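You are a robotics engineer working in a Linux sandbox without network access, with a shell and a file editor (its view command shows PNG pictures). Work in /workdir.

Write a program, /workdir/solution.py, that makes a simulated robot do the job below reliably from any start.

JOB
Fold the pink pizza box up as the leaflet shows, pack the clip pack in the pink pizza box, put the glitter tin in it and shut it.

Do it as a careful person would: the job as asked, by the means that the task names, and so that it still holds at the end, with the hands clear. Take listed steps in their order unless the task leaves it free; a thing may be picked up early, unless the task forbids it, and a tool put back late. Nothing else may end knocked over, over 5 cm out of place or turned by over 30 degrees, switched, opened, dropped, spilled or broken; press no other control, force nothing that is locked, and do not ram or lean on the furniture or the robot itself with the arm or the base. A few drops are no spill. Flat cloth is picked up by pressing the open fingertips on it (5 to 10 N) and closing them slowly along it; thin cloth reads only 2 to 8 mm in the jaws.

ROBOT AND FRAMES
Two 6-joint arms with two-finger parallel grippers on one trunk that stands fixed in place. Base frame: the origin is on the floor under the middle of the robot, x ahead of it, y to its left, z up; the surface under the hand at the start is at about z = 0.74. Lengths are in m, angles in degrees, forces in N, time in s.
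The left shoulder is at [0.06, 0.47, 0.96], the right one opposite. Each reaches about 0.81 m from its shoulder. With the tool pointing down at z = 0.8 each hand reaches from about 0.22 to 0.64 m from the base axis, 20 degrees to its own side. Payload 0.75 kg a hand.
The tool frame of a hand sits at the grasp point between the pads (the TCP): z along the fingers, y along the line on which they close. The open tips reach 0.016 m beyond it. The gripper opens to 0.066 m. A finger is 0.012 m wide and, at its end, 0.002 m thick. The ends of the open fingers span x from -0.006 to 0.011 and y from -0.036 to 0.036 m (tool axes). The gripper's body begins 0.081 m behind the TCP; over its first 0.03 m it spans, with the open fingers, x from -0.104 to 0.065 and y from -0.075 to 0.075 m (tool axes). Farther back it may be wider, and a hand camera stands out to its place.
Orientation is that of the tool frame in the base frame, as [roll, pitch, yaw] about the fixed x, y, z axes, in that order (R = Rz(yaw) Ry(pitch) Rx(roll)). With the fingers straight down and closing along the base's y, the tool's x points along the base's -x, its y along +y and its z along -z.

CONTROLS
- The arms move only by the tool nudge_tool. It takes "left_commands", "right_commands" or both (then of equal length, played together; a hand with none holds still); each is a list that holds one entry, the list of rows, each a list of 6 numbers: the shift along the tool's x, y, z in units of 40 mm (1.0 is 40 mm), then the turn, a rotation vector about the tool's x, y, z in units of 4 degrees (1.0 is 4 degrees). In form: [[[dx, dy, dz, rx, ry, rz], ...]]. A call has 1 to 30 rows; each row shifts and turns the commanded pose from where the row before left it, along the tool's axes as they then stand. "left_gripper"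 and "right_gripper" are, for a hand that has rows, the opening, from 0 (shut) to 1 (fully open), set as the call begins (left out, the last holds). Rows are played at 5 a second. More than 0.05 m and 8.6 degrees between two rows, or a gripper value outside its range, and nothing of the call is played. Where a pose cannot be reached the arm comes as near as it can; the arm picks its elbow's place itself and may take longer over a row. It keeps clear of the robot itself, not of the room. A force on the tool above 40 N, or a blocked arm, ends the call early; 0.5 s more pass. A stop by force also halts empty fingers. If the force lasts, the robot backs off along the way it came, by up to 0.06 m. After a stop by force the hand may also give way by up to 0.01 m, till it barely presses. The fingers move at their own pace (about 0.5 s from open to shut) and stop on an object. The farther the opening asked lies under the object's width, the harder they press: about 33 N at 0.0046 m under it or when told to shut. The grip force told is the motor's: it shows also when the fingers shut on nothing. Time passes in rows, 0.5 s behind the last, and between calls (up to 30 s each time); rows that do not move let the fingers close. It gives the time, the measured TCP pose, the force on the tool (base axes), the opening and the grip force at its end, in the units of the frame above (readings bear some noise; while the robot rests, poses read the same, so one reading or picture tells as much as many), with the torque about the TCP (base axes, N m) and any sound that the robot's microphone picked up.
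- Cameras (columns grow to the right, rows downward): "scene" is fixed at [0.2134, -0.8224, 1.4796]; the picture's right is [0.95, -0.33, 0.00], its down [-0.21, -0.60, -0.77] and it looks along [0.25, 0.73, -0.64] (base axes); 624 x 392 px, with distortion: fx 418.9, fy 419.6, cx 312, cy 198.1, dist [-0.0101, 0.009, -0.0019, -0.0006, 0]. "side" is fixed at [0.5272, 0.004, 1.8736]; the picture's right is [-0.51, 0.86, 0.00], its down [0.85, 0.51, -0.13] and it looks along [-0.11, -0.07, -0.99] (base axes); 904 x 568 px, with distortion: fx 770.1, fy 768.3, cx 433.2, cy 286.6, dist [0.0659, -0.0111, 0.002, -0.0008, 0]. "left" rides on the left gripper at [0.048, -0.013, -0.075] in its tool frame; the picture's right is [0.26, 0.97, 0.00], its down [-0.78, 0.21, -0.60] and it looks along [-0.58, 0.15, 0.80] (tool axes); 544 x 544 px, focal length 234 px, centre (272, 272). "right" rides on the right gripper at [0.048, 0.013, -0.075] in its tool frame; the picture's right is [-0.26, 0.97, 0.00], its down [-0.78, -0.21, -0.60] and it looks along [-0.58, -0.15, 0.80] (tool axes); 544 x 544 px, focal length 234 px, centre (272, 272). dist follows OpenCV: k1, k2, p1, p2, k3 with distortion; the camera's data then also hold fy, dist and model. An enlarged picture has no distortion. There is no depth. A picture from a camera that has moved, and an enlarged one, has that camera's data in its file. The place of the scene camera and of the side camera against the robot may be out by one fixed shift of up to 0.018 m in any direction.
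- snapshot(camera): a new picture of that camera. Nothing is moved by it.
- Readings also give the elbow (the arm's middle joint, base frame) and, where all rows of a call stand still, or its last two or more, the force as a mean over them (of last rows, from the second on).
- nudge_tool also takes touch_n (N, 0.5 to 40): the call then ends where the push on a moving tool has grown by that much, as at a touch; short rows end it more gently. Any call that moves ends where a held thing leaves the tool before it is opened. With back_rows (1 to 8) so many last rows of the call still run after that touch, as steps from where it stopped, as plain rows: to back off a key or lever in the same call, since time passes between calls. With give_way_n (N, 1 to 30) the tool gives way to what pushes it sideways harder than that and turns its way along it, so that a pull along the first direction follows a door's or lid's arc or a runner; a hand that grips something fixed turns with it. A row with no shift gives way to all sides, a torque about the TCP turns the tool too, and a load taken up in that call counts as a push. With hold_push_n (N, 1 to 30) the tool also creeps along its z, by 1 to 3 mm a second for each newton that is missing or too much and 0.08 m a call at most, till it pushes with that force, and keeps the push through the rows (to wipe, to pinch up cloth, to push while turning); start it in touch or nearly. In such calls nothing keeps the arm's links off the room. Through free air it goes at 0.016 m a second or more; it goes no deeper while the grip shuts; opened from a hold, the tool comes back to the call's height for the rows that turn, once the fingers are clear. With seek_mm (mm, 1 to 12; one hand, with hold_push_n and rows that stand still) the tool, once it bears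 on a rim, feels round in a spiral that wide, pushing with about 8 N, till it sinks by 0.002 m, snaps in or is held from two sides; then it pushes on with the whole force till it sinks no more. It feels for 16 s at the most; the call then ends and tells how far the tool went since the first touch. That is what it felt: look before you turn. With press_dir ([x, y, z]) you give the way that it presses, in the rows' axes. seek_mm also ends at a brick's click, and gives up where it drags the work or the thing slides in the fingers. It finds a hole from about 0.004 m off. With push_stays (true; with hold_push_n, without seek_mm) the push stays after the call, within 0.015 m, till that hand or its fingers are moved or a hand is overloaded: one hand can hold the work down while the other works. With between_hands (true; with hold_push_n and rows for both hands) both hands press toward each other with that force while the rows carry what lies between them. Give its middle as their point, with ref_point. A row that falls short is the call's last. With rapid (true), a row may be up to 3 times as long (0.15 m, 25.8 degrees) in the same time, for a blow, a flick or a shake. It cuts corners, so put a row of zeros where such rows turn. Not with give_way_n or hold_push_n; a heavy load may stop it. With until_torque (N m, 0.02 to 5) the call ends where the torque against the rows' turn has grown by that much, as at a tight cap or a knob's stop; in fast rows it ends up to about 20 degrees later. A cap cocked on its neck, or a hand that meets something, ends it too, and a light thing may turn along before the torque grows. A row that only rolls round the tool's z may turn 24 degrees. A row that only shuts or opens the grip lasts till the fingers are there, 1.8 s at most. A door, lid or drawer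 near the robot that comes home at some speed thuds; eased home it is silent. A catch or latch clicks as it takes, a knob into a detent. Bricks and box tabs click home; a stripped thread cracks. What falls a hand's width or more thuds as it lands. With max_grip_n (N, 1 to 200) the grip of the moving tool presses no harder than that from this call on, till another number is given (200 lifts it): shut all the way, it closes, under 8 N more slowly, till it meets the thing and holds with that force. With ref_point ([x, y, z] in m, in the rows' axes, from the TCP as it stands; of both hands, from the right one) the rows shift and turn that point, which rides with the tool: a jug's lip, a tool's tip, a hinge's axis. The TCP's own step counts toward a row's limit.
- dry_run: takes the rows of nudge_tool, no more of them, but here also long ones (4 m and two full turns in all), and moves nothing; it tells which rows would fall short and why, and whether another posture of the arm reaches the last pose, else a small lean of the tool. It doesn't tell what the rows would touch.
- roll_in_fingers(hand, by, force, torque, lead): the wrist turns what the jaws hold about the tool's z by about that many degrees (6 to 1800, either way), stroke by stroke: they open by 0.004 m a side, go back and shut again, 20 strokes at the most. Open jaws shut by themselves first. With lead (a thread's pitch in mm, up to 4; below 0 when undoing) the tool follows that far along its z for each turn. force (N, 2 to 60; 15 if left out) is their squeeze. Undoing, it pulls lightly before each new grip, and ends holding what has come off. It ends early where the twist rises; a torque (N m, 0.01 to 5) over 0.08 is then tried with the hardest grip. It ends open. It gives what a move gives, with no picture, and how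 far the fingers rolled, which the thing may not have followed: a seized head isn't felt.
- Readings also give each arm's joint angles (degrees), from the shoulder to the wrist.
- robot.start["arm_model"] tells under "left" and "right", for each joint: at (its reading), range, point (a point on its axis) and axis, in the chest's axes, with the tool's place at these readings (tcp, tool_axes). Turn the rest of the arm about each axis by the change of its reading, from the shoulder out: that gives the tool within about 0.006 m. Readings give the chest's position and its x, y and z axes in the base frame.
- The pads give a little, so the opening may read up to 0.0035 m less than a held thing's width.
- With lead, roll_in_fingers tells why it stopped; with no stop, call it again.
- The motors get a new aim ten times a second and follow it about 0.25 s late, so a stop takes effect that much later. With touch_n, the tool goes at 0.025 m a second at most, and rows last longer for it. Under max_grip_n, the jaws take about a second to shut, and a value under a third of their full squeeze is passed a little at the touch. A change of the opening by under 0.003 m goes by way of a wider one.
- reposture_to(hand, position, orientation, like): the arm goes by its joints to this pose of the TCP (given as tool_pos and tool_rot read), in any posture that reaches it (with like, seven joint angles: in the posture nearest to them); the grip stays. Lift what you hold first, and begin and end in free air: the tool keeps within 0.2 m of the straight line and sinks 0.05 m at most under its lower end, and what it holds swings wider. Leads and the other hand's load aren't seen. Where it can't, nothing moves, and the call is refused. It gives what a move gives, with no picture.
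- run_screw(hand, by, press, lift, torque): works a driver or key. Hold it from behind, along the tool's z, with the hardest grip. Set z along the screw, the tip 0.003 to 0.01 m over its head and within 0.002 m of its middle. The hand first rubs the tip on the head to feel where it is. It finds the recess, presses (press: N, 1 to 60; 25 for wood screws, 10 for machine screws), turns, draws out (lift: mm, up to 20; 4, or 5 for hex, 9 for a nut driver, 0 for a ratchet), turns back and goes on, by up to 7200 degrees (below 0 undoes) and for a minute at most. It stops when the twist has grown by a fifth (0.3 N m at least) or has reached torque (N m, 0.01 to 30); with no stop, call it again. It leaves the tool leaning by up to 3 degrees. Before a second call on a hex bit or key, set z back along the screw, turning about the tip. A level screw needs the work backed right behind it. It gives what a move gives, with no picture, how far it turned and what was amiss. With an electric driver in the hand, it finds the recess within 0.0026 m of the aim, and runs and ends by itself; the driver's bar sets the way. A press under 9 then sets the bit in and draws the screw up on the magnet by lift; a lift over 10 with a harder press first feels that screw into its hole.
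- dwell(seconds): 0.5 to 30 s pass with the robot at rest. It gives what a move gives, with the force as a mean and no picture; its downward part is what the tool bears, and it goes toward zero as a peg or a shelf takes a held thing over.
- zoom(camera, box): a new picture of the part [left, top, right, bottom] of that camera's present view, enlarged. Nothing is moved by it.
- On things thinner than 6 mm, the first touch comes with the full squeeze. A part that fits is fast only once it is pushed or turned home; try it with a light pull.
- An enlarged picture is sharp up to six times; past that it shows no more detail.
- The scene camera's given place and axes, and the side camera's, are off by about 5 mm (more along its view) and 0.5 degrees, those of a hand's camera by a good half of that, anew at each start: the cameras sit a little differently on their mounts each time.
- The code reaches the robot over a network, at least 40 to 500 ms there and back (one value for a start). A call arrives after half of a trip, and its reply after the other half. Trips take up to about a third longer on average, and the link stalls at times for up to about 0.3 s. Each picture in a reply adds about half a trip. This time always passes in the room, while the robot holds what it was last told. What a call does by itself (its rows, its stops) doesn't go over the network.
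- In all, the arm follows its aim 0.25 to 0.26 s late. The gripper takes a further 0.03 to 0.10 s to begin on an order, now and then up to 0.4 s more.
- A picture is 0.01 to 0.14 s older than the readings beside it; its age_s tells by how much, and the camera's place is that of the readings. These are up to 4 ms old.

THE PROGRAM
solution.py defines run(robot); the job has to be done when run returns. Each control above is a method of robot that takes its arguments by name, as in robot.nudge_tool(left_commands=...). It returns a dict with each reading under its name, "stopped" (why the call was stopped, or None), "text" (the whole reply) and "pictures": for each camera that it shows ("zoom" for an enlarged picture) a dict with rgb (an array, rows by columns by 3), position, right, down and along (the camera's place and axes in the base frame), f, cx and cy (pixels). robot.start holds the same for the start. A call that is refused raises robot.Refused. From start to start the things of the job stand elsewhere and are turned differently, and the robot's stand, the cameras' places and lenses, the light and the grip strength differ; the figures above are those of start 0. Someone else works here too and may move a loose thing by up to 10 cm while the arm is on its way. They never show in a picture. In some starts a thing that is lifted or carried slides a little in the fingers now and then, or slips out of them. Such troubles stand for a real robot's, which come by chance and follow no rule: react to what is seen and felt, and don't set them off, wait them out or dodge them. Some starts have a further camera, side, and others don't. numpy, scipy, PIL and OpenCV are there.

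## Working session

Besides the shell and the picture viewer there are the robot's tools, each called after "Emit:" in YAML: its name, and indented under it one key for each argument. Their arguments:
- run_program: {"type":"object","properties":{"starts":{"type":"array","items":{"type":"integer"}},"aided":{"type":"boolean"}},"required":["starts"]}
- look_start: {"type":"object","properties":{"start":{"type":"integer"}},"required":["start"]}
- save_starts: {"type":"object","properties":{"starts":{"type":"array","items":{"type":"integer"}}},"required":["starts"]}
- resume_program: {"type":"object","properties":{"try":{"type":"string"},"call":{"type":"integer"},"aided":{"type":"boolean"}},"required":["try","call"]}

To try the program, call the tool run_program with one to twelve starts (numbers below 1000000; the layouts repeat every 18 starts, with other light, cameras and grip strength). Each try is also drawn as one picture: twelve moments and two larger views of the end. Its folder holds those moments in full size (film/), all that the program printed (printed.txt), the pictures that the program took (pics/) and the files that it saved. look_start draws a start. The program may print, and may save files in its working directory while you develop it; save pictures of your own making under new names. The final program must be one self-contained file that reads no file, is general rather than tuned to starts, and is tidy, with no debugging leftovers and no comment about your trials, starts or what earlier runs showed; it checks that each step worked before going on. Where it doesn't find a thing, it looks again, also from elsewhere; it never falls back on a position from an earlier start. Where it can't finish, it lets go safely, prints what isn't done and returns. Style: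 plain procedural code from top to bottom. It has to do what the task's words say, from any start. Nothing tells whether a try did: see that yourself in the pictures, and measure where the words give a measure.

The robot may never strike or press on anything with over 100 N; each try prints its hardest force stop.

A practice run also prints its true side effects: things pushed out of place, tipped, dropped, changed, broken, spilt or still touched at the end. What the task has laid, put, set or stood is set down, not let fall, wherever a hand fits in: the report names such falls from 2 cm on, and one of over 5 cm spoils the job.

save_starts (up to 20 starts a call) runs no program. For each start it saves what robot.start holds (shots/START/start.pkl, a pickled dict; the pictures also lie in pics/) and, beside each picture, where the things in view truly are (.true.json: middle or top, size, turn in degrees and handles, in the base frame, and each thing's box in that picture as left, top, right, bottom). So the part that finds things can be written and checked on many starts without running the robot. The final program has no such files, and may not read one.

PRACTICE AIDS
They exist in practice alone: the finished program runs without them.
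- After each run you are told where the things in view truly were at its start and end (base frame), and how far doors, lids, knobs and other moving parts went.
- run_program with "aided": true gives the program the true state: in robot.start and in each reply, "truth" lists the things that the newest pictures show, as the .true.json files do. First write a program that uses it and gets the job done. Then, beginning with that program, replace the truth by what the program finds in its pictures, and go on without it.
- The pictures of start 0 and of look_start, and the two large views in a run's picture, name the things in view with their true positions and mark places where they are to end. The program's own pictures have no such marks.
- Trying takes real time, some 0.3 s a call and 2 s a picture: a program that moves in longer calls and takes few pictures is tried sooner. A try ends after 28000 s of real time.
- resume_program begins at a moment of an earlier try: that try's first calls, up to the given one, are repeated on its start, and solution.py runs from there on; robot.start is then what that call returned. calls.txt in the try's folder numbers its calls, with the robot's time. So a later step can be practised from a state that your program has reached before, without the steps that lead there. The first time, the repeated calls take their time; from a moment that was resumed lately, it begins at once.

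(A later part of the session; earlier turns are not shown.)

```bash
cd /workdir; cat dev/arm.py dev/box.py
```

```text
import numpy as np
import cv2
from scipy.spatial.transform import Rotation

HANDS = ('left', 'right')
SIDE = {'left': 1, 'right': -1}
JOINTS = [0, 1, 3, 4, 5, 6]
DEADBAND = np.radians([0.10, 0.07, 0.38, 0.14, 0.17, 0.15])
STIFFNESS = np.array([80.0, 240.0, 260.0, 65.0, 110.0, 30.0])
TIP = np.array([0.0025, 0.0, 0.016])
EX, EY, EZ = np.eye(3)
ARM = {}
WORLD = {}


class GiveUp(Exception):
    pass


def turn(vector):
    return cv2.Rodrigues(np.asarray(vector, float))[0]


def turn_of(matrix):
    return Rotation.from_matrix(matrix).as_rotvec()


def about(axis, degrees):
    return turn(np.asarray(axis, float) * np.radians(degrees))


def unit(vector):
    vector = np.asarray(vector, float)
    return vector / np.linalg.norm(vector)


def cross(a, b):
    return np.stack([a[..., 1] * b[..., 2] - a[..., 2] * b[..., 1],
                     a[..., 2] * b[..., 0] - a[..., 0] * b[..., 2],
                     a[..., 0] * b[..., 1] - a[..., 1] * b[..., 0]], -1)


def chain(hand, q):
    """Pose of the fingertips, and axis and point of each joint, at joint angles q."""
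    arm = ARM[hand]
    R, t, axes, points = np.eye(3), np.zeros(3), [], []
    for axis, point, angle in zip(arm['axes'], arm['points'], q - arm['at']):
        axes.append(R @ axis)
        points.append(R @ point + t)
        step = turn(axis * angle)
        t = t + R @ (point - step @ point)
        R = R @ step
    return R @ arm['tip'] + t, R @ arm['tool'], np.array(axes), np.array(points)


def solve_joints(hand, pose, seed):
    """Joint angles for a fingertip pose, and by how much they miss it."""
    q = seed.copy()
    for _ in range(40):
        p, R, axes, points = chain(hand, q)
        miss = np.r_[pose[0] - p, 0.3 * turn_of(pose[1] @ R.T)]
        if np.abs(miss).max() < 2e-6:
            break
        J = np.vstack([cross(axes, p - points).T, 0.3 * axes.T])
        step = np.linalg.solve(J.T @ J + 1e-6 * np.eye(6), J.T @ miss)
        q = np.clip(q + step * min(1, 0.3 / (np.abs(step).max() + 1e-12)), *ARM[hand]['limits'])
    return q, np.abs(miss).max()


def take_readings(reply):
    WORLD['reply'] = reply
    for hand in HANDS:
        R = Rotation.from_euler('xyz', reply[hand + '_tool_rot'], degrees=True).as_matrix()
        read = np.radians(np.array(reply[hand + '_joint angles'])[JOINTS])
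        fine, _ = solve_joints(hand, (np.array(reply[hand + '_tool_pos']) + R @ TIP, R), read)
        ARM[hand]['q'] = fine if np.abs(fine - read).max() < 0.004 else read
        ARM[hand]['width'] = reply[hand + '_gripper_width']
        ARM[hand]['force'] = np.array(reply.get(hand + '_mean force', reply[hand + '_force']))


def set_up(robot):
    WORLD['robot'] = robot
    chest = np.array(robot.start['chest position'])
    for hand in HANDS:
        model = robot.start['arm_model'][hand]
        axes = np.array(model['axis'])[JOINTS]
        tool = Rotation.from_matrix(np.array(model['tool_axes']).T).as_matrix()
        limits = np.radians(np.array(model['range'])[JOINTS].T + [[4], [-4]])
        limits[0, 2] = np.radians(24)
        ARM[hand] = {'at': np.radians(np.array(model['at'])[JOINTS]), 'tool': tool, 'limits': limits,
                     'axes': axes / np.linalg.norm(axes, axis=1)[:, None],
                     'points': np.array(model['point'])[JOINTS] + chest,
                     'tip': np.array(model['tcp']) + chest + tool @ TIP,
                     'offset': np.zeros(6), 'mount': np.zeros(6), 'foot': np.zeros(6), 'lean': np.zeros(6),
                     'bias': np.zeros(6), 'push': np.zeros(3), 'grip': 0.066}
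    take_readings(robot.start)
    for hand in HANDS:
        ARM[hand]['aim'] = ARM[hand]['q'].copy()
        ARM[hand]['sent'] = ARM[hand]['q'].copy()


def true_pose(hand, q=None):
    """Calibrated fingertip pose at joint readings q (the present ones if left out)."""
    arm = ARM[hand]
    p, R = chain(hand, (arm['q'] if q is None else q) + arm['offset'])[:2]
    F, foot = turn(arm['foot'][3:]), arm['points'][1]
    return F @ (p - foot) + foot + arm['foot'][:3], F @ R


def joints_for(hand, pose, seed):
    """Joint readings at which the fingertips truly have this pose, and the miss."""
    arm = ARM[hand]
    F, foot = turn(arm['foot'][3:]), arm['points'][1]
    q, miss = solve_joints(hand, (F.T @ (pose[0] - arm['foot'][:3] - foot) + foot, F.T @ pose[1]), seed + arm['offset'])
    return q - arm['offset'], miss


def aimed(hand):
    return true_pose(hand, ARM[hand]['aim'])


def jump(hand, q):
    """Go to q by the joints; this also fixes the robot's commanded pose to a known one."""
    p, R = chain(hand, q)[:2]
    like = np.insert(np.degrees(q), 2, 0.0)
    reply = WORLD['robot'].reposture_to(hand=hand, position=list(map(float, p - R @ TIP)), like=list(map(float, like)),
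                                        orientation=list(map(float, Rotation.from_matrix(R).as_euler('xyz', degrees=True))))
    take_readings(reply)
    ARM[hand].update(aim=q.copy(), sent=q.copy(), lean=np.zeros(6), bias=np.zeros(6), push=np.zeros(3))


def order_for(hand, q, push):
    """The joint command that brings the arm to q, against its sag and friction, and makes the tips push."""
    arm = ARM[hand]
    p, _, axes, points = chain(hand, q)
    masses = ((0.8, (points[1] + points[2]) / 2, 2), (0.7, (points[2] + points[4]) / 2, 3),
              (0.9, 0.65 * points[4] + 0.35 * p, 3))
    weight = np.zeros(6)
    for mass, centre, joints in masses:
        weight[1:joints] += cross(axes, centre - points)[1:joints, 2] * mass * -9.8
    load = cross(axes, p - points) @ push
    band = DEADBAND + np.radians([0, 0.095 * abs(weight[1] + 0.5 * load[1]), 0, 0, 0, 0])
    arm['lean'] = np.clip(arm['lean'] + 6 * (q - arm['aim']) / band, -1, 1)
    arm['aim'] = q
    band[1:3] /= 1 + (push[2] / 16) ** 4
    return q + arm['lean'] * band - np.radians(0.13) * weight + load / STIFFNESS + arm['bias']


def row_between(hand, q, q2):
    (p, R), (p2, R2) = chain(hand, q)[:2], chain(hand, q2)[:2]
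    shift = R.T @ (p2 - R2 @ TIP - p + R @ TIP)
    return list(map(float, np.r_[shift / 0.04, np.degrees(turn_of(R.T @ R2)) / 4]))


def play(paths, grip=None, rest=0, push=None, **options):
    """Play joint paths, one row for each entry; push gives the force that the tips exert at the end."""
    count = max(len(path) for path in paths.values()) + rest
    sent = {}
    for hand, path in paths.items():
        arm, sent[hand] = ARM[hand], []
        forces = np.array((push or {}).get(hand, arm['push']), float)
        if forces.ndim == 1:
            forces = np.linspace(arm['push'], forces, len(path) + 1)[1:]
        for k in range(count):
            sent[hand].append(order_for(hand, path[min(k, len(path) - 1)], forces[min(k, len(forces) - 1)]))
        arm['push'] = forces[-1]
    rows = {hand: [] for hand in paths}
    for k in range(count):
        steps = {hand: row_between(hand, ARM[hand]['sent'], sent[hand][k]) for hand in paths}
        parts = int(1 + max(max(np.linalg.norm(row[:3]) / 1.15, np.linalg.norm(row[3:]) / 2.14) for row in steps.values()))
        for hand in paths:
            marks = np.linspace(ARM[hand]['sent'], sent[hand][k], parts + 1)
            rows[hand] += [row_between(hand, a, b) for a, b in zip(marks, marks[1:])]
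            ARM[hand]['sent'] = sent[hand][k]
    for first in range(0, max(map(len, rows.values())), 30):
        call = dict(options)
        for hand in paths:
            call[hand + '_commands'] = [rows[hand][first:first + 30]]
            if grip and hand in grip and abs(np.clip(grip[hand], 0, 0.066) - ARM[hand]['grip']) > 0.0032:
                ARM[hand]['grip'] = float(np.clip(grip[hand], 0, 0.066))
                call[hand + '_gripper'] = ARM[hand]['grip'] / 0.066
        reply = WORLD['robot'].nudge_tool(**call)
        take_readings(reply)
        odd = [line for line in reply['text'].split('\n') if 'out of reach' in line]
        if reply['stopped'] or odd:
            print('CUT', reply['stopped'], odd)
            for hand in paths:
                ARM[hand].update(aim=ARM[hand]['q'].copy(), lean=np.zeros(6), push=np.zeros(3))
                ARM[hand]['sent'] = order_for(hand, ARM[hand]['aim'], np.zeros(3))
            return False
    return True


def line(hand, poses, step=0.02, twist=6.0, start=None):
    """Joint path along straight lines through fingertip poses."""
    q = ARM[hand]['aim'] if start is None else start
    p, R = true_pose(hand, q)
    path = []
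    for p2, R2 in poses:
        spin = turn_of(R2 @ R.T)
        count = int(max(1, np.ceil(np.linalg.norm(p2 - p) / step - 1e-3), np.ceil(np.degrees(np.linalg.norm(spin)) / twist - 1e-3)))
        for k in range(1, count + 1):
            q, miss = joints_for(hand, (p + (p2 - p) * k / count, turn(spin * k / count) @ R), q)
            if miss > 0.001:
                raise GiveUp('the %s hand cannot reach %s' % (hand, np.round(p2, 3)))
            path.append(q)
        p, R = p2, R2
    return path


def sweep(hand, goal, start=None):
    """Joint path straight in the joints to the joint angles goal."""
    start = ARM[hand]['aim'] if start is None else start
    marks = [chain(hand, start + (goal - start) * k / 8)[:2] for k in range(9)]
    count = max(max(np.linalg.norm(b[0] - a[0]) / 0.025, np.degrees(np.linalg.norm(turn_of(b[1] @ a[1].T))) / 6.0)
                for a, b in zip(marks, marks[1:]))
    count = int(max(1, np.ceil(8 * count)))
    return [start + (goal - start) * k / count for k in range(1, count + 1)]


def posture(hand, pose):
    """Joint angles for a pose with the elbow up and the wrist not flipped."""
    arm = ARM[hand]
    way = pose[0] - arm['points'][1]
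    best = None
    for roll in (0, -100, 100):
        seed = np.radians([-SIDE[hand] * np.degrees(np.arctan2(way[1], way[0])), 25, 85, 0, 55, roll])
        q, miss = joints_for(hand, pose, seed)
        if miss < 0.001 and abs(q[3]) < np.radians(110):
            return q
    return best


def ease(hand, poses):
    """How well the arm gets through these poses: 1 when far from a stretched elbow or straight wrist, under 0 not at all."""
    q, worst = posture(hand, poses[0]), 1.0
    if q is None:
        return -9.0
    for pose in poses:
        q, miss = joints_for(hand, pose, q)
        if miss > 0.001:
            return -5.0
        angles = np.degrees(q)
        worst = min(worst, (abs(angles[4]) - 4) / 14, (angles[2] - 24) / 12, (168 - max(abs(angles[3]), abs(angles[5]))) / 15)
    return worst


def tool_axes(pointing, camera_side):
    """Tool orientation from the way the fingers point and the side on which the camera sits."""
    z = unit(pointing)
    x = unit(camera_side - z * (z @ camera_side))
    return np.column_stack([x, np.cross(z, x), z])


def radial(hand, point):
    return unit((np.asarray(point) - ARM[hand]['points'][1]) * [1, 1, 0])


def leaning(hand, point, tilt, roll=0.0, skew=0.0):
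    """Orientation with the fingers down, tilted away from the shoulder and rolled about themselves."""
    out = about(EZ, skew) @ radial(hand, point)
    R = tool_axes(out * np.sin(np.radians(tilt)) - EZ * np.cos(np.radians(tilt)), -out)
    return R @ about(EZ, roll)


def move(hand, poses, step=0.02, twist=6.0, grip=None, rest=0, push=None, **options):
    return play({hand: line(hand, poses, step, twist)}, None if grip is None else {hand: grip}, rest,
                None if push is None else {hand: push}, **options)


def trim(hand):
    """After a move in free air, take what the joints missed into the next commands."""
    arm = ARM[hand]
    arm['bias'] = arm['bias'] + 0.6 * np.clip(arm['aim'] - arm['q'], -0.02, 0.02) * (np.abs(arm['lean']) > 0.9)


TABLE = 0.74
BOX = {'pose': np.zeros(3), 'angles': {}}


def mirrored(points, side):
    return [(side * u, v) for u, v in points]


def both_halves(points):
    return points + mirrored(points, -1)[::-1]


# The blank in mm: u runs away from the robot, v toward the front wall. Parent, hinge point, hinge axis, outline.
PANELS = {
    'base': (None, None, None, both_halves([(101.5, -106.5), (101.5, 106.5)])),
    'front': ('base', (0, 106.5), (1, 0), both_halves([(101.5, 106.5), (103, 114), (103, 155.7)])),
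    'top': ('front', (0, 155.7), (1, 0), both_halves([(99, 155.7), (99, 162.4)])),
    'inner': ('top', (0, 162.4), (1, 0),
              both_halves([(99, 162.4), (96, 209.5), (73, 209.5), (71, 212.5), (41, 212.5), (39, 209.5)])),
    'back': ('base', (0, -106.5), (-1, 0), both_halves([(102, -155.8), (102, -106.5)])),
    'lid': ('back', (0, -155.8), (-1, 0), both_halves([(98, -359), (98, -155.8)])),
    'flap': ('lid', (0, -359), (-1, 0), both_halves([(81, -400.5), (93, -359)]))}
for NAME, SIGN in (('far', 1), ('near', -1)):
    PANELS[NAME] = ('base', (SIGN * 101.5, 0), (0, -SIGN),
                    mirrored([(101.5, -103.2), (150.7, -103.2), (150.7, 103.2), (101.5, 103.2)], SIGN))
    PANELS[NAME + ' front ear'] = (NAME, (0, 103.2), (1, 0),
                                   mirrored([(104.5, 103.2), (149, 103.2), (149, 143.5), (139, 163), (104.5, 163)], SIGN))
    PANELS[NAME + ' back ear'] = (NAME, (0, -103.2), (-1, 0),
                                  mirrored([(104.5, -103.2), (104.5, -159.5), (139, -159.5), (149, -139), (149, -103.2)], SIGN))
    PANELS[NAME + ' wing'] = ('lid', (SIGN * 97, 0), (0, -SIGN),
                              mirrored([(98, -162), (98, -352), (138.5, -337), (138.5, -207), (131, -191), (122, -178),
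                                        (113, -168.5), (106, -163.5)], SIGN))
SIGNS = {'far': 1, 'near': -1}


def way(u, v, z):
    return turn([0, 0, BOX['pose'][2]]) @ np.array([u, v, z], float)


def at(u, v, z):
    return way(u, v, z) / 1000 + [BOX['pose'][0], BOX['pose'][1], TABLE]


def frames(pose, angles):
    """For each panel, the matrix and offset that take a point of the flat blank (mm) to the base frame."""
    found = {'base': (turn([0, 0, pose[2]]) / 1000, np.array([pose[0], pose[1], TABLE]))}
    for name, (parent, point, axis, _) in PANELS.items():
        if parent:
            (M, t), hinge, R = found[parent], np.r_[point, 1.5], about(np.r_[axis, 0], angles.get(name, 0))
            found[name] = (M @ R, t + M @ (hinge - R @ hinge))
    return found


def on(panel, point, changes=None):
    """Where a point of the flat blank is, with the hinges as last seen but for these changes."""
    M, t = frames(BOX['pose'], {**BOX['angles'], **(changes or {})})[panel]
    return M @ np.array(point, float) + t


def project(picture, points):
    d = np.asarray(points) - np.array(picture['position'])
    z = np.maximum(d @ np.array(picture['along']), 1e-4)
    x, y = d @ np.array(picture['right']) / z, d @ np.array(picture['down']) / z
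    if picture.get('dist') is not None:
        k1, k2, p1, p2, k3 = picture['dist']
        r = np.minimum(x * x + y * y, 2)
        g = 1 + k1 * r + k2 * r * r + k3 * r ** 3
        x, y = x * g + 2 * p1 * x * y + p2 * (r + 2 * x * x), y * g + p1 * (r + 2 * y * y) + 2 * p2 * x * y
    return np.stack([picture['f'] * x + picture['cx'], picture.get('fy', picture['f']) * y + picture['cy']], -1)
```

```bash
cd /workdir; cat dev/moves.py
```

```text
TOP_ROLL = 40.0


def lifted(pose, height):
    return np.array([pose[0][0], pose[0][1], max(pose[0][2], TABLE + height)]), pose[1]


def rise(hand, height, grip=None):
    """Take the load off the tips and lift them straight up to this height over the table."""
    if aimed(hand)[0][2] < TABLE + height - 0.005 or grip is not None:
        move(hand, [lifted(aimed(hand), height)], step=0.025, grip=grip, push=np.zeros((1, 3)))


def fly(hand, pose, height=0.11):
    """Bring the hand through free air to this height over a pose."""
    rise(hand, height)
    q = posture(hand, lifted(pose, height))
    if q is None:
        raise GiveUp('the %s hand cannot reach %s' % (hand, np.round(pose[0], 3)))
    jump(hand, q)


def park(hand):
    point = np.array([0.33, SIDE[hand] * 0.3 - 0.1, TABLE + 0.18])
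    fly(hand, (point, leaning(hand, point, 15)))


def tip_down(R):
    """How far the lowest corner of the fingertips lies under their middle."""
    return 0.001 * abs(R[2, 2]) + 0.005 * abs(R[2, 0]) + 0.002 * abs(R[2, 1])


def hold(hand, point, R, force=18, width=0.05):
    """Press the fingertips on flat card."""
    pose = (point + EZ * tip_down(R), R)
    fly(hand, pose)
    move(hand, [(pose[0] + EZ * 0.015, R), (pose[0] + EZ * 0.005, R), pose], step=0.03, grip=width)
    move(hand, [pose], push=[0, 0, -force])


def drag(goal, spots):
    """Slide the blank to a pose, with the fingertips of both hands pressed on these spots."""
    start, paths, pushes = BOX['pose'].copy(), {}, {}
    tools = {hand: leaning(hand, at(*spots[hand], 0), 30 if hand == 'left' else 10) for hand in HANDS}
    for hand in HANDS:
        hold(hand, at(*spots[hand], 3), tools[hand], 6, 0)
    count = int(2 + (np.linalg.norm(goal[:2] - start[:2]) + 0.25 * abs(goal[2] - start[2])) / 0.012)
    for hand in HANDS:
        poses = []
        for pose in np.linspace(start, goal, count + 1)[1:]:
            BOX['pose'] = pose
            poses.append((at(*spots[hand], 3) + EZ * tip_down(tools[hand]), tools[hand]))
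        paths[hand] = line(hand, poses, step=1)
        pull = poses[-1][0] - aimed(hand)[0]
        pushes[hand] = np.tile(3.5 * pull / (np.linalg.norm(pull) + 0.003) - 6 * EZ, (count, 1))
    play(paths, push=pushes)
    play({hand: line(hand, [lifted(aimed(hand), 0.11)], step=0.025) for hand in HANDS},
         push={hand: np.zeros((1, 3)) for hand in HANDS})


def jaws(inner, out, R, roll, width):
    """Pose with the inner fingertip at a point and the tool rolled about it, so that the outer fingertip lifts."""
    spin = about(cross(out, EZ), roll)
    return inner + spin @ out * width / 2, spin @ R


def set_after(angle):
    """The angle at which a crease stays after it was bent this far."""
    return max(0.0, 0.58 * (angle - 14))


def stroke_plan(length, rest, inset, goal):
    """Flap angle, roll and opening, degree by degree, while the outer finger carries a flap's edge round its hinge."""
    steps, depth = [], length * np.sin(np.radians(rest))
    for angle in np.arange(rest, goal + 1):
        x, z = inset + length * np.cos(np.radians(angle)), length * np.sin(np.radians(angle))
        roll = np.degrees(np.arctan2(z, x) - np.arcsin(min(1, depth / np.hypot(x, z))))
        roll = min(TOP_ROLL, max(roll, TOP_ROLL * (angle - rest) / max(100 - rest, 35), steps[-1][1] if steps else 0))
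        width = x * np.cos(np.radians(roll)) + z * np.sin(np.radians(roll))
        if width < 0.002:
            break
        if angle - roll > 90:
            width = inset * np.sin(np.radians(angle)) / np.sin(np.radians(angle - roll))
        steps.append((angle, roll, width))
        if roll == TOP_ROLL and angle < 84:
            break
    return np.array(steps)


def stroke(hand, hinge, out, R, length, rest, goal, press):
    """One stroke, with the inner fingertip standing on the card while the outer one carries the flap's edge."""
    inset = 0.007 if rest < 5 else min(0.058 - length * np.cos(np.radians(rest)), length + 0.002)
    inner = hinge - out * inset + EZ * (0.003 + tip_down(R))
    steps = stroke_plan(length, rest, inset, min(goal, 38) if rest < 2 else goal)
    wide = min(0.066, steps[0, 2] + 0.009)
    level, dip = -np.degrees(np.array([0.0016, 0.0043]) / steps[0, 2])
    move(hand, [jaws(inner + EZ * 0.012, out, R, level, wide)], step=0.02, twist=7.5, grip=wide, max_grip_n=200)
    poses = [jaws(inner + EZ * height, out, R, level, wide) for height in (0.005, 0.001, 0, 0)]
    if not (move(hand, poses, push=np.outer([0, 0, -10, -press], EZ))
            and move(hand, [jaws(inner, out, R, level, steps[0, 2])], grip=steps[0, 2] - (0.016 if rest < 12 else 0.008), max_grip_n=12, rest=1)):
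        return rest
    say('grip%.0f' % (steps[0, 2] * 1000), hand)
    shift, done = ARM[hand]['width'] - steps[0, 2] - 0.002, 0
    if rest > 12:
        shift = max(shift, -0.005)
    upright = int(np.argmax(steps[:, 1] > steps[-1, 1] - 0.1))
    ends = [upright] + [int(k) for k in np.linspace(upright, len(steps) - 1, 1 + int(np.ceil((len(steps) - upright - 4) / 28)))[1:]]
    for end in ends:
        if shift < -0.011:
            break
        rows = np.linspace(done, end, 3 if done else 7).astype(int)[1:]
        poses = [jaws(inner, out, R, steps[k, 1], steps[k, 2] + shift) for k in rows]
        if rest < 5:
            poses = [jaws(inner, out, R, dip, steps[0, 2] + shift)] * 2 + poses
        if not move(hand, poses, twist=8.4, grip=min(ARM[hand]['grip'], steps[end, 2] + shift - 0.006), max_grip_n=12 if rest < 5 else 15):
            WORLD['cut'] = True
            break
        done = end
        say('a%.0f r%.0f w%.0f' % (*steps[end, :2], steps[end, 2] * 1000), hand)
        if ARM[hand]['width'] > steps[end, 2] + shift + 0.005:
            break
    roll = np.degrees(np.arcsin(-true_pose(hand)[1][:, 2] @ -out))
    move(hand, [jaws(inner, out, R, roll, ARM[hand]['width'])], push=[0, 0, -7], max_grip_n=6)
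    say('ease', hand)
    move(hand, [jaws(inner, out, R, roll * part, 0.066) for part in (0.8, 0.6)], step=0.04, twist=8.4, grip=0.066)
    say('open', hand)
    move(hand, [jaws(inner + EZ * 0.008, out, R, roll * 0.4, 0.066), jaws(inner + EZ * 0.05, out, R, 0, 0.066)],
         step=0.03, twist=8.4, push=np.zeros((1, 3)), max_grip_n=200)
    return steps[done, 0]


def crease(hand, name, spot, goal):
    """Bend a flat-lying flap up, stroke by stroke, until it stays at the goal angle."""
    point, axis, outline = PANELS[name][1:]
    outward = np.array([-axis[1], axis[0]])
    length = max((np.array(outline) - point) @ outward) / 1000 - 0.003 * (name == 'inner')
    place = np.array(point) + spot * np.abs(axis)
    out, along = way(*outward, 0), way(*axis, 0)
    tools = [(tilt, side) for tilt in (0, 0.15, -0.15, 0.3, -0.3, 0.45, -0.45) for side in (1, -1)]
    choices = [([jaws(at(*place, 3) - out * 0.01, out, tool_axes(along * tilt - EZ, along * side), roll, 0.055)
                 for roll in range(-2, 44, 5)], abs(tilt)) for tilt, side in tools]
    best = easiest(hand, choices)
    tilt, side = tools[[poses is best for poses, _ in choices].index(True)]
    fly(hand, (at(*place, 0), tool_axes(along * tilt - EZ, along * side)), 0.06)
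    expected = 0
    away = (at(*place, 0) - ARM[hand]['points'][1]) * [1, 1, 0]
    press = 25 - max(0, -out @ unit(away)) * 0.3 / (away @ away)*2
    for _ in range(8):
        look(hand, expect={name: expected}); say('SEEN', hand)
        if BOX['angles'][name] + BOX['angles']['top'] * (name == 'inner') > goal:
            return
        out, along = way(*outward, 0), way(*axis, 0)
        R = tool_axes(along * tilt - EZ, along * side)
        expected = max(expected, set_after(stroke(hand, at(*place, 0), out, R, length, max(0, BOX['angles'][name] + BOX['angles']['top'] * (name == 'inner')), min(176, goal / 0.58 + 26), press)))
        if WORLD.pop('cut', False): press -= 3


def follow(hand, poses, forces, **options):
    """One row for each pose, with the tips pushing as given."""
    return play({hand: line(hand, poses, step=1, twist=90)}, push={hand: np.array(forces)}, **options)


def spring_moment(angle):
    """Moment (N m) with which a long crease resists on its way to this angle."""
    return 0.22 * np.radians(min(angle, 8 + 0.42 * angle))


def against(point, normal, R, depth):
    """Pose at which the shut fingers touch a point from behind the normal, this far up from their tips."""
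    n = R.T @ normal
    n[2] = 0
    n = unit(n)
    reach = abs(n[1]) * (0.002 + 0.41 * depth) + abs(n[0]) * (0.005 + (0.2 if n[0] > 0 else 0.38) * depth)
    return point + R @ (EZ * depth - n * reach), R


# Balls that cover the gripper's body, cameras and wrist: x, y, z from the fingertips and radius, in mm.
BULK = np.array([[0, 60, -102, 27], [0, -60, -102, 27], [0, 0, -90, 38], [42, 0, -100, 28], [-65, 0, -132, 33],
                 [-103, 0, -132, 33], [-5, 0, -160, 48], [0, 0, -216, 48], [0, 0, -45, 36]]) / 1000


def balls(pose):
    return BULK[:, :3] @ pose[1].T + pose[0]


def room(hand, pose):
    """The least gap between the hand's body and the other hand, the table or the robot's stand."""
    mine, radii = balls(pose), BULK[:, 3]
    other = balls(aimed(HANDS[hand == 'left']))
    between = np.linalg.norm(mine[:, None] - other, axis=2) - radii[:, None] - radii
    stand = np.maximum(mine[:, 0] - 0.156, mine[:, 2] - 0.9) - radii
    return min(between.min() - 0.015, stand.min(), (mine[:-1, 2] - radii[:-1]).min() - TABLE + 0.01)


def easiest(hand, choices, shared=None):
    """Of several lists of poses, each with a cost, the one that suits the arm best."""
    best, chosen = -1.0, None
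    for poses, cost in sorted(choices, key=lambda choice: choice[1]):
        some = poses[::max(1, len(poses) // 4)] + poses[-1:]
        score = min(1, min(room(hand, pose) for pose in poses[:shared]) / 0.015) - cost
        if score > best:
            score = min(score, ease(hand, some) - cost)
        if score > best:
            best, chosen = score, poses
    if chosen is None:
        for poses, cost in choices[:6]: print(np.array([room(hand, p) * 1000 for p in poses]), np.array([ease(hand, [p]) for p in poses]), [np.degrees(posture(hand, p)).round() for p in (poses[0], poses[-1]) if posture(hand, p) is not None])
        raise GiveUp('the %s hand cannot reach the box' % hand)
    print('easiest', hand, [c[0] is chosen for c in choices].index(True), '%.2f' % best)
    return chosen


def pin(hand, u, v, force=20):
    """Hold the blank still with the open fingertips, the hand leaning out of the other one's way."""
    point = at(u, v, 3)
    choices = []
    for tilt in (25, 35, 45):
        for skew in (0, 25, -25):
            R = leaning(hand, point, tilt, 0, skew)
            choices.append(([(point, R)], abs(skew - SIDE[hand] * -25) / 200 + abs(tilt - 35) / 100))
    hold(hand, point, easiest(hand, choices)[0][1], force, 0.066)


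def fold_ear(hand, side, end, goal):
    """Sweep an ear round its hinge with the shut fingertips."""
    ear, s = side + (' front ear' if end > 0 else ' back ear'), SIGNS[side]
    angles = np.r_[BOX['angles'].get(ear, 0) - 22, np.linspace(BOX['angles'].get(ear, 0), goal, 11)]
    edge = [on(ear, (s * 149, end * 138, 0), {ear: angle}) for angle in angles]
    normals = [unit(on(ear, (s * 149, end * 138, 1), {ear: angle}) - point) for angle, point in zip(angles, edge)]
    choices = []
    for tilt in (0, 8, 16, 24, 32, 40):
        for skew in (0, 35, -35):
            for roll in (0, 60, -60, 120, -120):
                R = leaning(hand, edge[5], tilt, roll, skew)
                choices.append(([against(point, normal, R, 0.022) for point, normal in zip(edge, normals)], tilt / 60))
    poses = easiest(hand, choices)
    fly(hand, poses[0], 0.08)
    move(hand, poses[:1], step=0.025, grip=0)
    follow(hand, poses[1:], [normal * angle / 80 for angle, normal in zip(angles, normals)][1:], rest=1)
    say(ab(ear), hand)
    move(hand, [poses[-3], lifted(poses[-5], 0.09)], step=0.025, push=np.zeros((1, 3)))


def wall_point(distance, front, bend):
    """Point on the outside of the inner wall, and its inward normal, with the front wall and the roll at these angles."""
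    angles = {'front': front, 'top': bend / 2, 'inner': bend / 2}
    point = on('inner', (0, 162.4 + distance, 0), angles)
    return point, unit(on('inner', (0, 162.4 + distance, 1), angles) - point)


def raise_front(hand):
    """Lift the front wall by the raised edge of the inner wall, and let it spring back."""
    bend = BOX['angles']['top'] + BOX['angles']['inner']
    edge = on('inner', (0, 209.5, 0))
    states = [(0, bend), (6, 22), (14, 32), (24, 40), (35, 46), (46, 52), (57, 58), (68, 64), (78, 72), (86, 82), (90, 92)]
    choices = []
    for skew in (0, 15, -15, 30):
        out = about(EZ, skew) @ way(0, -1, 0)
        R = tool_axes(out - EZ * 1.1, -out)
        poses = [against(edge, way(0, -1, 0), R, min(0.012, (edge[2] - TABLE - 0.002) * 0.85))]
        poses.insert(0, (poses[0][0] + way(0, 0.012, 0), R))
        poses += [(wall_point(35, front, max(bend, roll))[0] - wall_point(35, front, roll)[1] * 0.004, R) for front, roll in states[1:]]
        choices.append((poses, abs(skew) / 100))
    poses = easiest(hand, choices)
    forces = [np.zeros(3)] + [unit(way(0, -front - 15, 75 - front)) * spring_moment(front) / 0.06 for front, _ in states[1:]]
    fly(hand, poses[0], 0.06)
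    move(hand, poses[:1], step=0.02, grip=0, rest=1)
    say('under', hand)
    follow(hand, poses[1:], forces, rest=1)
    say('raised', hand)
    back = poses[-7][0] + way(0, 0.03, 0.03), poses[0][1]
    move(hand, [poses[-3], poses[-5], back], step=0.025, push=np.zeros((1, 3)))


def roll_front(hand):
    """With the leading finger push the inner wall over and down, while the trailing one holds the front wall upright."""
    inward, width = way(0, -1, 0), 0.046
    front, bend = BOX['angles']['front'], BOX['angles']['top'] + BOX['angles']['inner']
    states = np.linspace((front, bend), (90, 95), 7)
    choices = []
    for side in (1, -1):
        for tilt in (0, 0.15, 0.3, 0.45):
            R = tool_axes(way(tilt, 0, -1), way(side, 0, 0))
            poses = [jaws(wall_point(35, *state)[0], -inward, R, -28, width + 0.002) for state in states]
            poses.insert(0, (poses[0][0] - inward * 0.015, poses[0][1]))
            poses += [jaws(at(0, 108, 32), inward, R, roll, width) for roll in (21, 14, 7, 0)]
            poses.append(jaws(at(0, 108, 30), inward, R, 0, 0.01))
            choices.append((poses, tilt))
    poses = easiest(hand, choices)
    fly(hand, poses[0], 0.1)
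    move(hand, poses[:1], step=0.02, grip=width)
    follow(hand, poses[1:8], [inward * force for force in np.linspace(0, 3, 7)])
    say('over', hand)
    follow(hand, poses[8:-1], [inward * 5 - EZ * 3] * 4)
    say('down', hand)
    move(hand, poses[-1:], step=0.009, grip=0.002, max_grip_n=25, push=inward * 7, rest=3)
    say('shut', hand)
    move(hand, poses[-1:], grip=0.024, max_grip_n=200, push=np.zeros((1, 3)), rest=1)
    say('open', hand)
    rise(hand, 0.11)


def grasp_front(hand):
    """Take the finished front wall between the fingers, as a handle."""
    choices = [([(at(u, 103.2, 30), tool_axes(way(tilt, 0, -1), way(side, 0, 0)))], tilt + abs(u) / 200)
               for u in (0, -30) for tilt in (0, 0.15, 0.3, 0.45) for side in (1, -1)]
    pose = easiest(hand, choices)[0]
    fly(hand, pose, 0.09)
    move(hand, [(pose[0] - pose[1][:, 2] * 0.035, pose[1]), pose], step=0.015, grip=0.04, max_grip_n=200)
    move(hand, [pose], grip=0, max_grip_n=25, rest=2)
    move(hand, [pose], push=[0, 0, -8])
    say('grasp', hand)


def let_go(hand, width, height):
    pose = aimed(hand)
    move(hand, [pose], grip=width, max_grip_n=200, push=np.zeros((1, 3)))
    move(hand, [(pose[0] - pose[1][:, 2] * 0.035, pose[1])])
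    rise(hand, height)


def raise_back(hand):
    """Lift the lid and the back wall by the end of a wing, which turns between the fingertips."""
    states = [(0, 0), (6, 2), (14, 5), (24, 8), (34, 11), (44, 14), (54, 17), (64, 20), (74, 23), (84, 26)]
    choices = []
    for share in (0.35, 0.25, 0.15):
        poses = []
        for back, lid in states:
            point = on('near wing', (-123, -322, 1.5), {'back': back, 'lid': lid})
            poses.append((point, about(way(-1, 0, 0), (back + lid) * share) @ tool_axes(-EZ, way(0, 1, 0))))
        choices.append((poses, 0.35 - share))
    poses = easiest(hand, choices)
    fly(hand, poses[0], 0.08)
    move(hand, poses[:1], step=0.015, grip=0.03, max_grip_n=200)
    move(hand, poses[:1], grip=0, max_grip_n=10, rest=3)
    say('wing', hand)
    pulls = [unit(pose[0] - at(0, -106.5, 0)) * [0, 1, 1] * k * 0.3 for k, pose in enumerate(poses)]
    follow(hand, poses[1:], pulls[1:], rest=1)
    say('up', hand)
    follow(hand, poses[-2:2:-1], np.zeros((len(poses) - 4, 3)))
    say('back', hand)
    let_go(hand, 0.03, 0.2)


def lid_point(distance, back, lid):
    angles = {'back': back, 'lid': lid}
    point = on('lid', (0, -155.8 - distance, 0), angles)
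    return point, unit(on('lid', (0, -155.8 - distance, 1), angles) - point)


def backstop(hand):
    """Stand the open fingertips on the table before the front wall, so that the box cannot slide forward."""
    point = at(0, 115, 0)
    choices = [([(point, tool_axes(way(0, -np.tan(np.radians(tilt)), -1) + way(lean, 0, 0), way(0, 1, 0)))], abs(tilt - 38) / 50 + abs(lean))
               for tilt in (30, 38, 46) for lean in (0, -0.1, 0.1)]
    hold(hand, point, easiest(hand, choices)[0][1], 10, 0.066)


def shut_lid(hand, other):
    """Push the lid over from behind, near its hinge so that the back wall comes upright first, and press it down."""
    rest = BOX['angles']['back'], BOX['angles']['lid']
    # Distance from the lid's hinge, angle of the back wall and of the lid, tilt of the tool, forward and downward force.
    states = [(185, back, lid, 50, 0, 0) for back, lid in np.linspace(rest, (55, 30), 5)] + [
        (120, 60, 28, 50, 1, 0), (60, 64, 24, 50, 2, 0), (24, 68, 20, 50, 2, 0), (24, 80, 22, 50, 2, 0),
        (24, 91, 27, 48, 3, 1), (25, 92, 42, 44, 3, 4), (30, 91, 54, 40, 3, 4), (50, 90, 62, 36, 3, 3),
        (80, 90, 67, 32, 2, 2), (115, 90, 71, 30, 1, 1.5), (150, 90, 74, 30, 1, 1), (150, 90, 84, 30, 0, 2), (160, 90, 90, 30, 0, 10)]
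    choices = []
    for skew in (0, -20, -40):
        out = about(EZ, skew) @ way(0, 1, 0)
        poses = [(lid_point(*state[:3])[0] - lid_point(*state[:3])[1] * 0.004, tool_axes(out * np.tan(np.radians(state[3])) - EZ, out))
                 for state in states]
        under = lid_point(203, *rest)[0] + way(0, 0.012, -0.022)
        choices.append(([(under - way(0, 0.04, 0), poses[0][1]), (under, poses[0][1])] + poses[1:], -skew / 100))
    poses = easiest(hand, choices, 12)
    fly(hand, poses[0], 0.2)
    move(hand, poses[:10], step=0.03, grip=0, max_grip_n=200)
    say('lid', hand)
    forces = [way(0, state[4], -state[5]) for state in states]
    for pose, force in zip(poses[10:-2], forces[9:]):
        move(hand, [pose], step=0.012, push=force)
        say('lid', hand)
    rise(other, 0.075)
    R = aimed(other)[1]
    move(other, [(at(0, 135, 72), R)], grip=0)
    move(other, [(at(0, 91, 72), R)], step=0.012)
    say('guide', other)
    move(hand, [poses[-2]], step=0.008, push=forces[-2], rest=1)
    say('in', hand)
    move(other, [(at(0, 140, 80), R)])
    move(hand, [poses[-1]], step=0.008, push=forces[-1], rest=2)
    say('press', hand)
    move(hand, [lifted(poses[-1], 0.075)], step=0.008, push=np.zeros(3))
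    rise(hand, 0.12)
    say('free', hand)


def slide(hand, goal):
    """Slide the box to a pose by the front wall, which this hand holds."""
    p, R = aimed(hand)
    spin = turn([0, 0, goal[2] - BOX['pose'][2]])
    pose = (spin @ (p - at(0, 0, 0)) + [goal[0], goal[1], TABLE], spin @ R)
    move(hand, [pose], step=0.012, push=np.zeros((1, 3)), rest=1)
    move(hand, [pose], push=[0, 0, -8])


def stow(hand, centre, yaw, width, spots):
    """Carry a flat thing from the tray into the box."""
    choices = []
    for tilt in (0, 0.15, 0.3, 0.45, 0.6):
        for turned in yaw:
            along = about(EZ, turned) @ EX
            for spot, heading in spots:
                for side in (1, -1):
                    ahead = about(EZ, heading) @ way(1, 0, 0)
                    take = (centre * [1, 1, 0] + EZ * (TABLE + 0.014), tool_axes(along * tilt - EZ, along * side))
                    put = (at(*spot, 7), tool_axes(ahead * tilt - EZ, ahead * side))
                    choices.append(([take, lifted(take, 0.09), lifted(put, 0.09), put], tilt))
    take, over, above, put = easiest(hand, choices)
    fly(hand, take, 0.08)
    move(hand, [take], step=0.015, grip=0.066, max_grip_n=200, rest=1)
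    move(hand, [take], grip=0, max_grip_n=20, rest=3)
    say('take', hand)
    move(hand, [over, above], step=0.025, twist=8)
    move(hand, [put], step=0.015, rest=1)
    say('put', hand)
    move(hand, [put], grip=0.066, max_grip_n=200)
    rise(hand, 0.1)
```

```bash
cd /workdir; cat dev/job.py dev/dbg.py dev/cal0.py; cat b.sh e.sh s.sh lg.sh
```

```text
def shift(goal):
    drag(np.array(goal), {'left': (15, 135), 'right': (0, -200)})
    look('left', 'right', pose=goal); say('drag')
def glide(x): slide('left',[x,-.12,0]); look('right',pose=[x,-.12,0]); say('glide')
def place(): shift([.355,-.13,0])
def far_side(): pin('left',0,135); crease('right','far',-60,69)
def near_side(): shift([.395,-.13,0]); pin('left',0,135); crease('right','near',-60,69)
def front_ears():
    for s in('near','far'):
        if s=='far': shift([.355,-.13,0])
        park('left'); pin('right',0,-40); fold_ear('left',s,1,135); look('left',expect={s+' front ear':70}); say('seen','left')
def front_up():
    park('left'); crease('right','inner',0,12); pin('right',0,-40); look('right')
    raise_front('left'); look('left',expect={'front':44,'top':20,'inner':20}); say('seen','left')
def front_roll():
    roll_front('left'); park('right'); look('left',expect={'front':90,'top':90,'inner':90,'far':90,'near':90,'far front ear':90,'near front ear':90}); say('seen','left')
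def back_ears():
    grasp_front('left')
    for s in('far','near'):
        if s=='near': glide(.40)
        fold_ear('right',s,-1,165); look('right',expect={s+' back ear':87}); say('seen','right')
def wings():
    crease('right','near wing',-270,83); crease('right','flap',0,72)
    glide(.36); crease('right','far wing',-270,83); glide(.40)
def back_up():
    raise_back('right'); look('right','left',expect={'back':26,'lid':9}); say('seen','right')
def goods():
    slide('left',[.39,-.09,0]); let_go('left',.03,.15); look('left',pose=[.39,-.09,0])
    T={t['name']:t for t in WORLD['things']}; c=T['clip pack']
    stow('left',np.array(c['centre']),[c['yaw']+90,c['yaw']-90],.05,[((42,15),-90),((-42,15),-90)])
    stow('left',np.array(T['glitter tin']['centre']),range(-135,90,45),.053,[((-42*np.sign(local(aimed('left')[0])[0]),35),-60)])
def shut():
    look('left','right'); backstop('left'); shut_lid('right','left'); look('left','right'); say('seen'); WORLD['robot'].dwell(seconds=3); look('left','right'); say('end')
def run(robot):
    WORLD.setdefault('things',robot.start.get('truth'))
    stages(robot,[begin,place,far_side,near_side,front_ears,front_up,front_roll,back_ears,wings,back_up,goods,shut])
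import pickle, time, base64
np.set_printoptions(precision=1,suppress=True,linewidth=200)
TH=.003
SHORT={'right side':'near','left side':'far','right front ear':'near front ear','left front ear':'far front ear','right back ear':'near back ear','left back ear':'far back ear','front wall':'front','wall top':'top','inner wall':'inner','back wall':'back','lid':'lid','right lid wing':'near wing','left lid wing':'far wing','lid flap':'flap'}
CEN={'base':(0,0),'back':(0,-131.2),'front':(0,131.2),'top':(0,159),'inner':(0,186.4),'lid':(0,-257.4),'far':(126,0),'near':(-126,0),'flap':(0,-379.6),'far back ear':(126,-130.7),'near back ear':(-126,-130.7),'far front ear':(126,132.4),'near front ear':(-126,132.4)}
def ab(k): return k if ' ' not in k else ''.join(w[0] for w in k.split())
def true_angles(truth=None):
    truth=truth or WORLD['reply'].get('truth',[])
    return {SHORT[t['name'][15:]]:t['now'] for t in truth if 'now' in t and t['name'][15:] in SHORT}
def true_box(truth=None):
    truth=truth or WORLD['reply'].get('truth',[])
    b=[t for t in truth if t['name']=='pink pizza box']
    return (b[0]['centre'],b[0]['yaw'],b[0]['tilt']) if b else None
def true_state(truth,known):
    a={**known,**true_angles(truth)}; b=true_box(truth); ta=true_angles(truth)
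    if not b: return None,a
    F=frames([0,0,0],a); A=[(0,0)]; B=[b[0][:2]]
    for t in truth:
        k=SHORT.get(t['name'][15:]); ok=k in CEN; p=k
        while ok and p!='base': ok=p in ta; p=PANELS[p][0]
        if ok: A.append((F[k][0]@np.r_[CEN[k],1.5]+F[k][1])[:2]); B.append(t['centre'][:2])
    y0=np.radians(b[1]+360)%(2*np.pi)-np.pi
    if len(A)<4: return np.r_[b[0][:2],y0],a
    A=np.array(A);B=np.array(B); x=A-A.mean(0); bb=B-B.mean(0)
    y=np.arctan2((x[:,0]*bb[:,1]-x[:,1]*bb[:,0]).sum(),(x*bb).sum()); y=y0+np.clip((y-y0+np.pi)%(2*np.pi)-np.pi,-.01,.01)
    return np.r_[B.mean(0)-turn([0,0,y])[:2,:2]@A.mean(0),y],a
def local(p):
    b=BOX['pose']; return turn([0,0,-b[2]])@(p-[b[0],b[1],TABLE])*1000
def say(tag,*hands):
    r=WORLD['reply']; s='%-7s t%.0f '%(tag,r['time']); I=lambda v:','.join('%.0f'%x for x in v)
    for h in hands: s+='%s %s e%s F%s w%.1f '%(h[0],I(local(true_pose(h)[0])),I(local(true_pose(h)[0])-local(aimed(h)[0])),I(turn([0,0,-BOX['pose'][2]])@ARM[h]['force']),1000*ARM[h]['width'])
    ta=true_angles(); old=WORLD.setdefault('said',{})
    s+=' '.join(('%s=%.1f' if v<10 else '%s=%.0f')%(ab(k),v) for k,v in sorted(ta.items()) if abs(v-old.get(k,0))>1)
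    old.update({k:v for k,v in ta.items() if abs(v-old.get(k,0))>1})
    if true_box(): b=true_box(); s+=' B%d,%d,%.0f'%(*(np.array(b[0][:2])*1000),b[1]%360-180)+(' z%d tilt%d'%(b[0][2]*1000-741,b[2]) if b[2] or b[0][2]>.743 else '')
    s+=' '+' '.join(l for l in r['text'].split('\n') if not l.startswith(('left','right','time','chest','stop')))[:150]
    print(s)
_SERVO=open('servo.pkl','wb')
_LOGF=open('log.txt','w')
def print(*a,_p=print): _p(*a,file=_LOGF,flush=True)
class Counted:
    def __init__(s,r,n): s.r=r; s.n=n; s.start=r.start; s.Refused=r.Refused; s.is_fake=type(r).__name__=='R'
    def __getattr__(s,k):
        def f(**kw):
            s.n+=1; r=getattr(s.r,k)(**kw)
            if k=='nudge_tool' and not s.is_fake:
                for h in HANDS:
                    if h+'_commands' in kw: pickle.dump(dict(h=h,n=s.n,sent=ARM[h]['sent'],aim=ARM[h]['aim'],lean=ARM[h]['lean'],push=ARM[h]['push'],bias=ARM[h]['bias'],q0=ARM[h]['q'],r={a[len(h)+1:]:b for a,b in r.items() if a.startswith(h)},cut=bool(r['stopped']) or 'out of reach' in r['text']),_SERVO); _SERVO.flush()
            if k=='snapshot' and not s.is_fake: pickle.dump((kw,r['pictures'],r.get('truth'),ARM,BOX),open('snap%03d.pkl'%s.n,'wb'))
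            return r
        return f
def checkpoint(name):
    pickle.dump((name,WORLD['robot'].n,ARM,BOX,{k:v for k,v in WORLD.items() if k not in('robot','reply')}),open('cp_%s.pkl'%name,'wb')); print('CP',name,WORLD['robot'].n)
def stages(robot,fs):
    names=[f.__name__ for f in fs]
    if RESUME:
        name,n,a,b,w=pickle.loads(base64.b64decode(RESUME)); ARM.update({h:{'grip':a[h]['width'],**a[h]} for h in a}); BOX.update(b); WORLD.update(w); fs=fs[names.index(name)+1:]
        WORLD['robot']=Counted(robot,n); WORLD['reply']=robot.start
    else: WORLD['robot']=Counted(robot,0)
    for f in fs: f(); checkpoint(f.__name__)
def shot(*cams):
    for c in cams: WORLD['robot'].snapshot(camera=c)
def look(*hands,expect=None,pose=None):
    R=WORLD['robot']
    if R.is_fake:
        if hasattr(R.r,'state'): BOX['pose'],BOX['angles']=R.r.state(); return
        BOX['angles'].update(expect or {})
        if pose is not None: BOX['pose']=np.array(pose,float)
        return
    for c in hands:
        t=R.snapshot(camera=c).get('truth',[]); p,a=true_state(t,BOX['angles']); BOX['angles']=a
        if p is not None: BOX['pose']=p
def outline():
    S=4; m=np.zeros((700*S,400*S),np.uint8); P=[];N=[]
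    for k,v in PANELS.items(): cv2.fillPoly(m,[np.round((np.array(v[3])+[200,450])*S).astype(np.int32)],1)
    for k,v in PANELS.items():
        p=np.array(v[3],float); sg=np.sign(cv2.contourArea(p.astype(np.float32),True))
        for a,b in zip(p,np.roll(p,-1,0)):
            L=np.linalg.norm(b-a)
            if L<8: continue
            n=sg*np.array([b[1]-a[1],a[0]-b[0]])/L
            for t in np.linspace(3/L,1-3/L,int(L/5)+1):
                q=a+(b-a)*t; o=[((q+n*d+[200,450])*S).astype(int) for d in (1,4,8)]
                if not any(m[c[1],c[0]] for c in o): P.append(q);N.append(n)
    return np.c_[np.array(P)/1000,np.full(len(P),TH)],np.c_[N,np.zeros(len(P))]
OP,ON=outline()
def moved(p,x):
    R=turn(x[3:]); q=dict(p); q['position']=np.array(p['position'])+x[:3]
    for k in ('right','down','along'): q[k]=R@np.array(p[k])
    return q
def fit_cam(p,box):
    Rb=turn([0,0,box[2]]); W=OP@Rb.T+[box[0],box[1],TABLE]; N=ON@Rb.T
    im=p['rgb'].astype(np.float32); pk=cv2.GaussianBlur(im[...,0]-im[...,1],(0,0),0.7); lum=im.max(2); x=np.zeros(6)
    for rng in (45,30,20,12,8,5,3,3):
        c=moved(p,x); a=project(c,W); t=project(c,W+np.cross(N,[0,0,1])*1e-3)-a; n=np.c_[t[:,1],-t[:,0]]; n/=np.linalg.norm(n,axis=1)[:,None]+1e-9
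        n*=np.sign((n*(project(c,W+N*1e-3)-a)).sum(1))[:,None]
        s=np.arange(-rng-3,rng+3.1,.5); m=(a[:,None]+n[:,None]*s[None,:,None]-0.5).astype(np.float32)
        v=cv2.remap(pk,m[...,0],m[...,1],cv2.INTER_LINEAR,borderMode=cv2.BORDER_REPLICATE); l=cv2.remap(lum,m[...,0],m[...,1],cv2.INTER_LINEAR)
        g=(v[:,4:-8]-v[:,8:-4])*(l[:,12:]>55)*(v[:,:-12]>20)*(v[:,12:]<10); k=g.argmax(1).clip(1,g.shape[1]-2); I=np.arange(len(k))
        den=g[I,k-1]-2*g[I,k]+g[I,k+1]; d=s[6:-6][k]+.25*np.clip((g[I,k-1]-g[I,k+1])/np.minimum(den,-1e-3),-2,2)
        ok=(g[I,k]>10)&(a>4).all(1)&(a<540).all(1)
        J=np.stack([((project(moved(p,x+e*1e-4),W)-a)*n).sum(1)/1e-4 for e in np.eye(6)],1)[ok]; d=d[ok]; dx=np.zeros(6)
        Pi=np.diag(1/np.array([.02]*3+[.1]*3)**2)*max(1,rng/2)**2
        for it in range(8):
            w=1/(1+((d-J@dx)/(rng/6))**2); H=(J.T*w)@J+Pi; dx=np.linalg.solve(H,(J.T*w)@d-Pi@x)
        x=x+dx
    return x,ok.sum(),np.median(np.abs(d-J@dx)),np.linalg.inv(H)*.3**2
def camera_of(hand,pic,q):
    p,R=chain(hand,q)[:2]; P,T=true_pose(hand,q); m=ARM[hand]['mount']; M=T@turn(m[3:])@R.T
    c=dict(pic); c['position']=P+T@(R.T@(np.array(pic['position'])-p)+m[:3])
    for k in ('right','down','along'): c[k]=M@np.array(pic[k])
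    return c
def calibrate0():
    box=BOX['pose']; c=np.array([box[0],box[1],TABLE]); shots={h:[] for h in HANDS}
    for k,(dx,dy,z,tilt,roll) in enumerate([(0,.2,.2,0,0),(.05,.16,.17,15,70),(-.02,.22,.14,20,-60),(.06,.16,.2,-8,20),(0,.16,.12,25,140),(0.02,.2,.16,0,-130)]):
        g={}
        for h in HANDS:
            p=np.array([.36+dx,(SIDE[h]*dy-.04 if h=='right' else dy-.05),TABLE+z]); g[h]=(p,leaning(h,p,tilt,roll))
        for h in HANDS: jump(h,posture(h,g[h]))
        for h in HANDS:
            pic=WORLD['robot'].snapshot(camera=h)['pictures'][h]; x,n,res,C=fit_cam(pic,box)
            0 and print(h,k,n,'%.2f'%res,np.degrees(ARM[h]['aim']-ARM[h]['q'])*10)
            if n>60 and res<.25: shots[h].append((pic,ARM[h]['q'].copy(),moved(pic,x),C+np.diag([.0004]*3+[.001]*3)**2))
    pr=np.r_[[.03]*6,[.003]*3,[.005]*3,[.002]*3,[.003]*3]
    for h in HANDS:
        def res(x):
            ARM[h].update(offset=x[:6],mount=x[6:12],foot=x[12:]); out=[x/pr]
            for pic,q,m,C in shots[h]:
                c=camera_of(h,pic,q); A=np.array([c[k] for k in('right','down','along')]); B=np.array([m[k] for k in('right','down','along')])
                out.append(np.linalg.solve(np.linalg.cholesky(C),np.r_[c['position']-m['position'],turn_of(A.T@B)]))
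            return np.hstack(out)
        x=np.zeros(18)
        for it in range(4):
            r=res(x); J=np.stack([(res(x+e*1e-5)-r)/1e-5 for e in np.eye(18)],1); x=x-np.linalg.lstsq(J,r,rcond=None)[0]
        r=res(x); print(h,'off',np.degrees(x[:6]),'mount',x[6:9]*1000,np.degrees(x[9:12]),'foot',x[12:15]*1000,np.degrees(x[15:]),'chi %.2f'%r[18:].std())
def begin():
    robot=WORLD['robot']; set_up(robot); BOX['pose'],BOX['angles']=true_state(robot.start['truth'],{})
    for h in HANDS:
        p=np.array([.33,SIDE[h]*.2,.98]); jump(h,posture(h,(p,leaning(h,p,0))))
    if not robot.is_fake: calibrate0()
#!/bin/bash
cd /workdir; ./mk.sh dev/arm.py dev/box.py dev/dbg.py dev/cal0.py dev/moves.py dev/job.py
#!/bin/bash
cd /workdir; ./mk.sh dev/arm.py dev/box.py dev/dbg.py dev/cal0.py dev/moves.py dev/$1.py
#!/bin/bash
cd /workdir; O=${OUT:-/tmp/fake}; mkdir -p $O; cat dev/arm.py dev/box.py dev/dbg.py dev/cal0.py dev/moves.py dev/$1.py > $O/sol.py; echo RESUME=None >> $O/sol.py; SOL=$O/sol.py OMP_NUM_THREADS=1 python3 tools/sim.py 2>&1 | tail -${TL:-70}
#!/bin/bash
cd /workdir; date; n=$(ls runs | tail -1 | cut -d_ -f1); for d in runs/${n}_*; do echo $d; tail -5 $d/printed.txt | cut -c1-200; grep -v ' off \[' $d/log.txt | cut -c1-${1:-170}; done
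```

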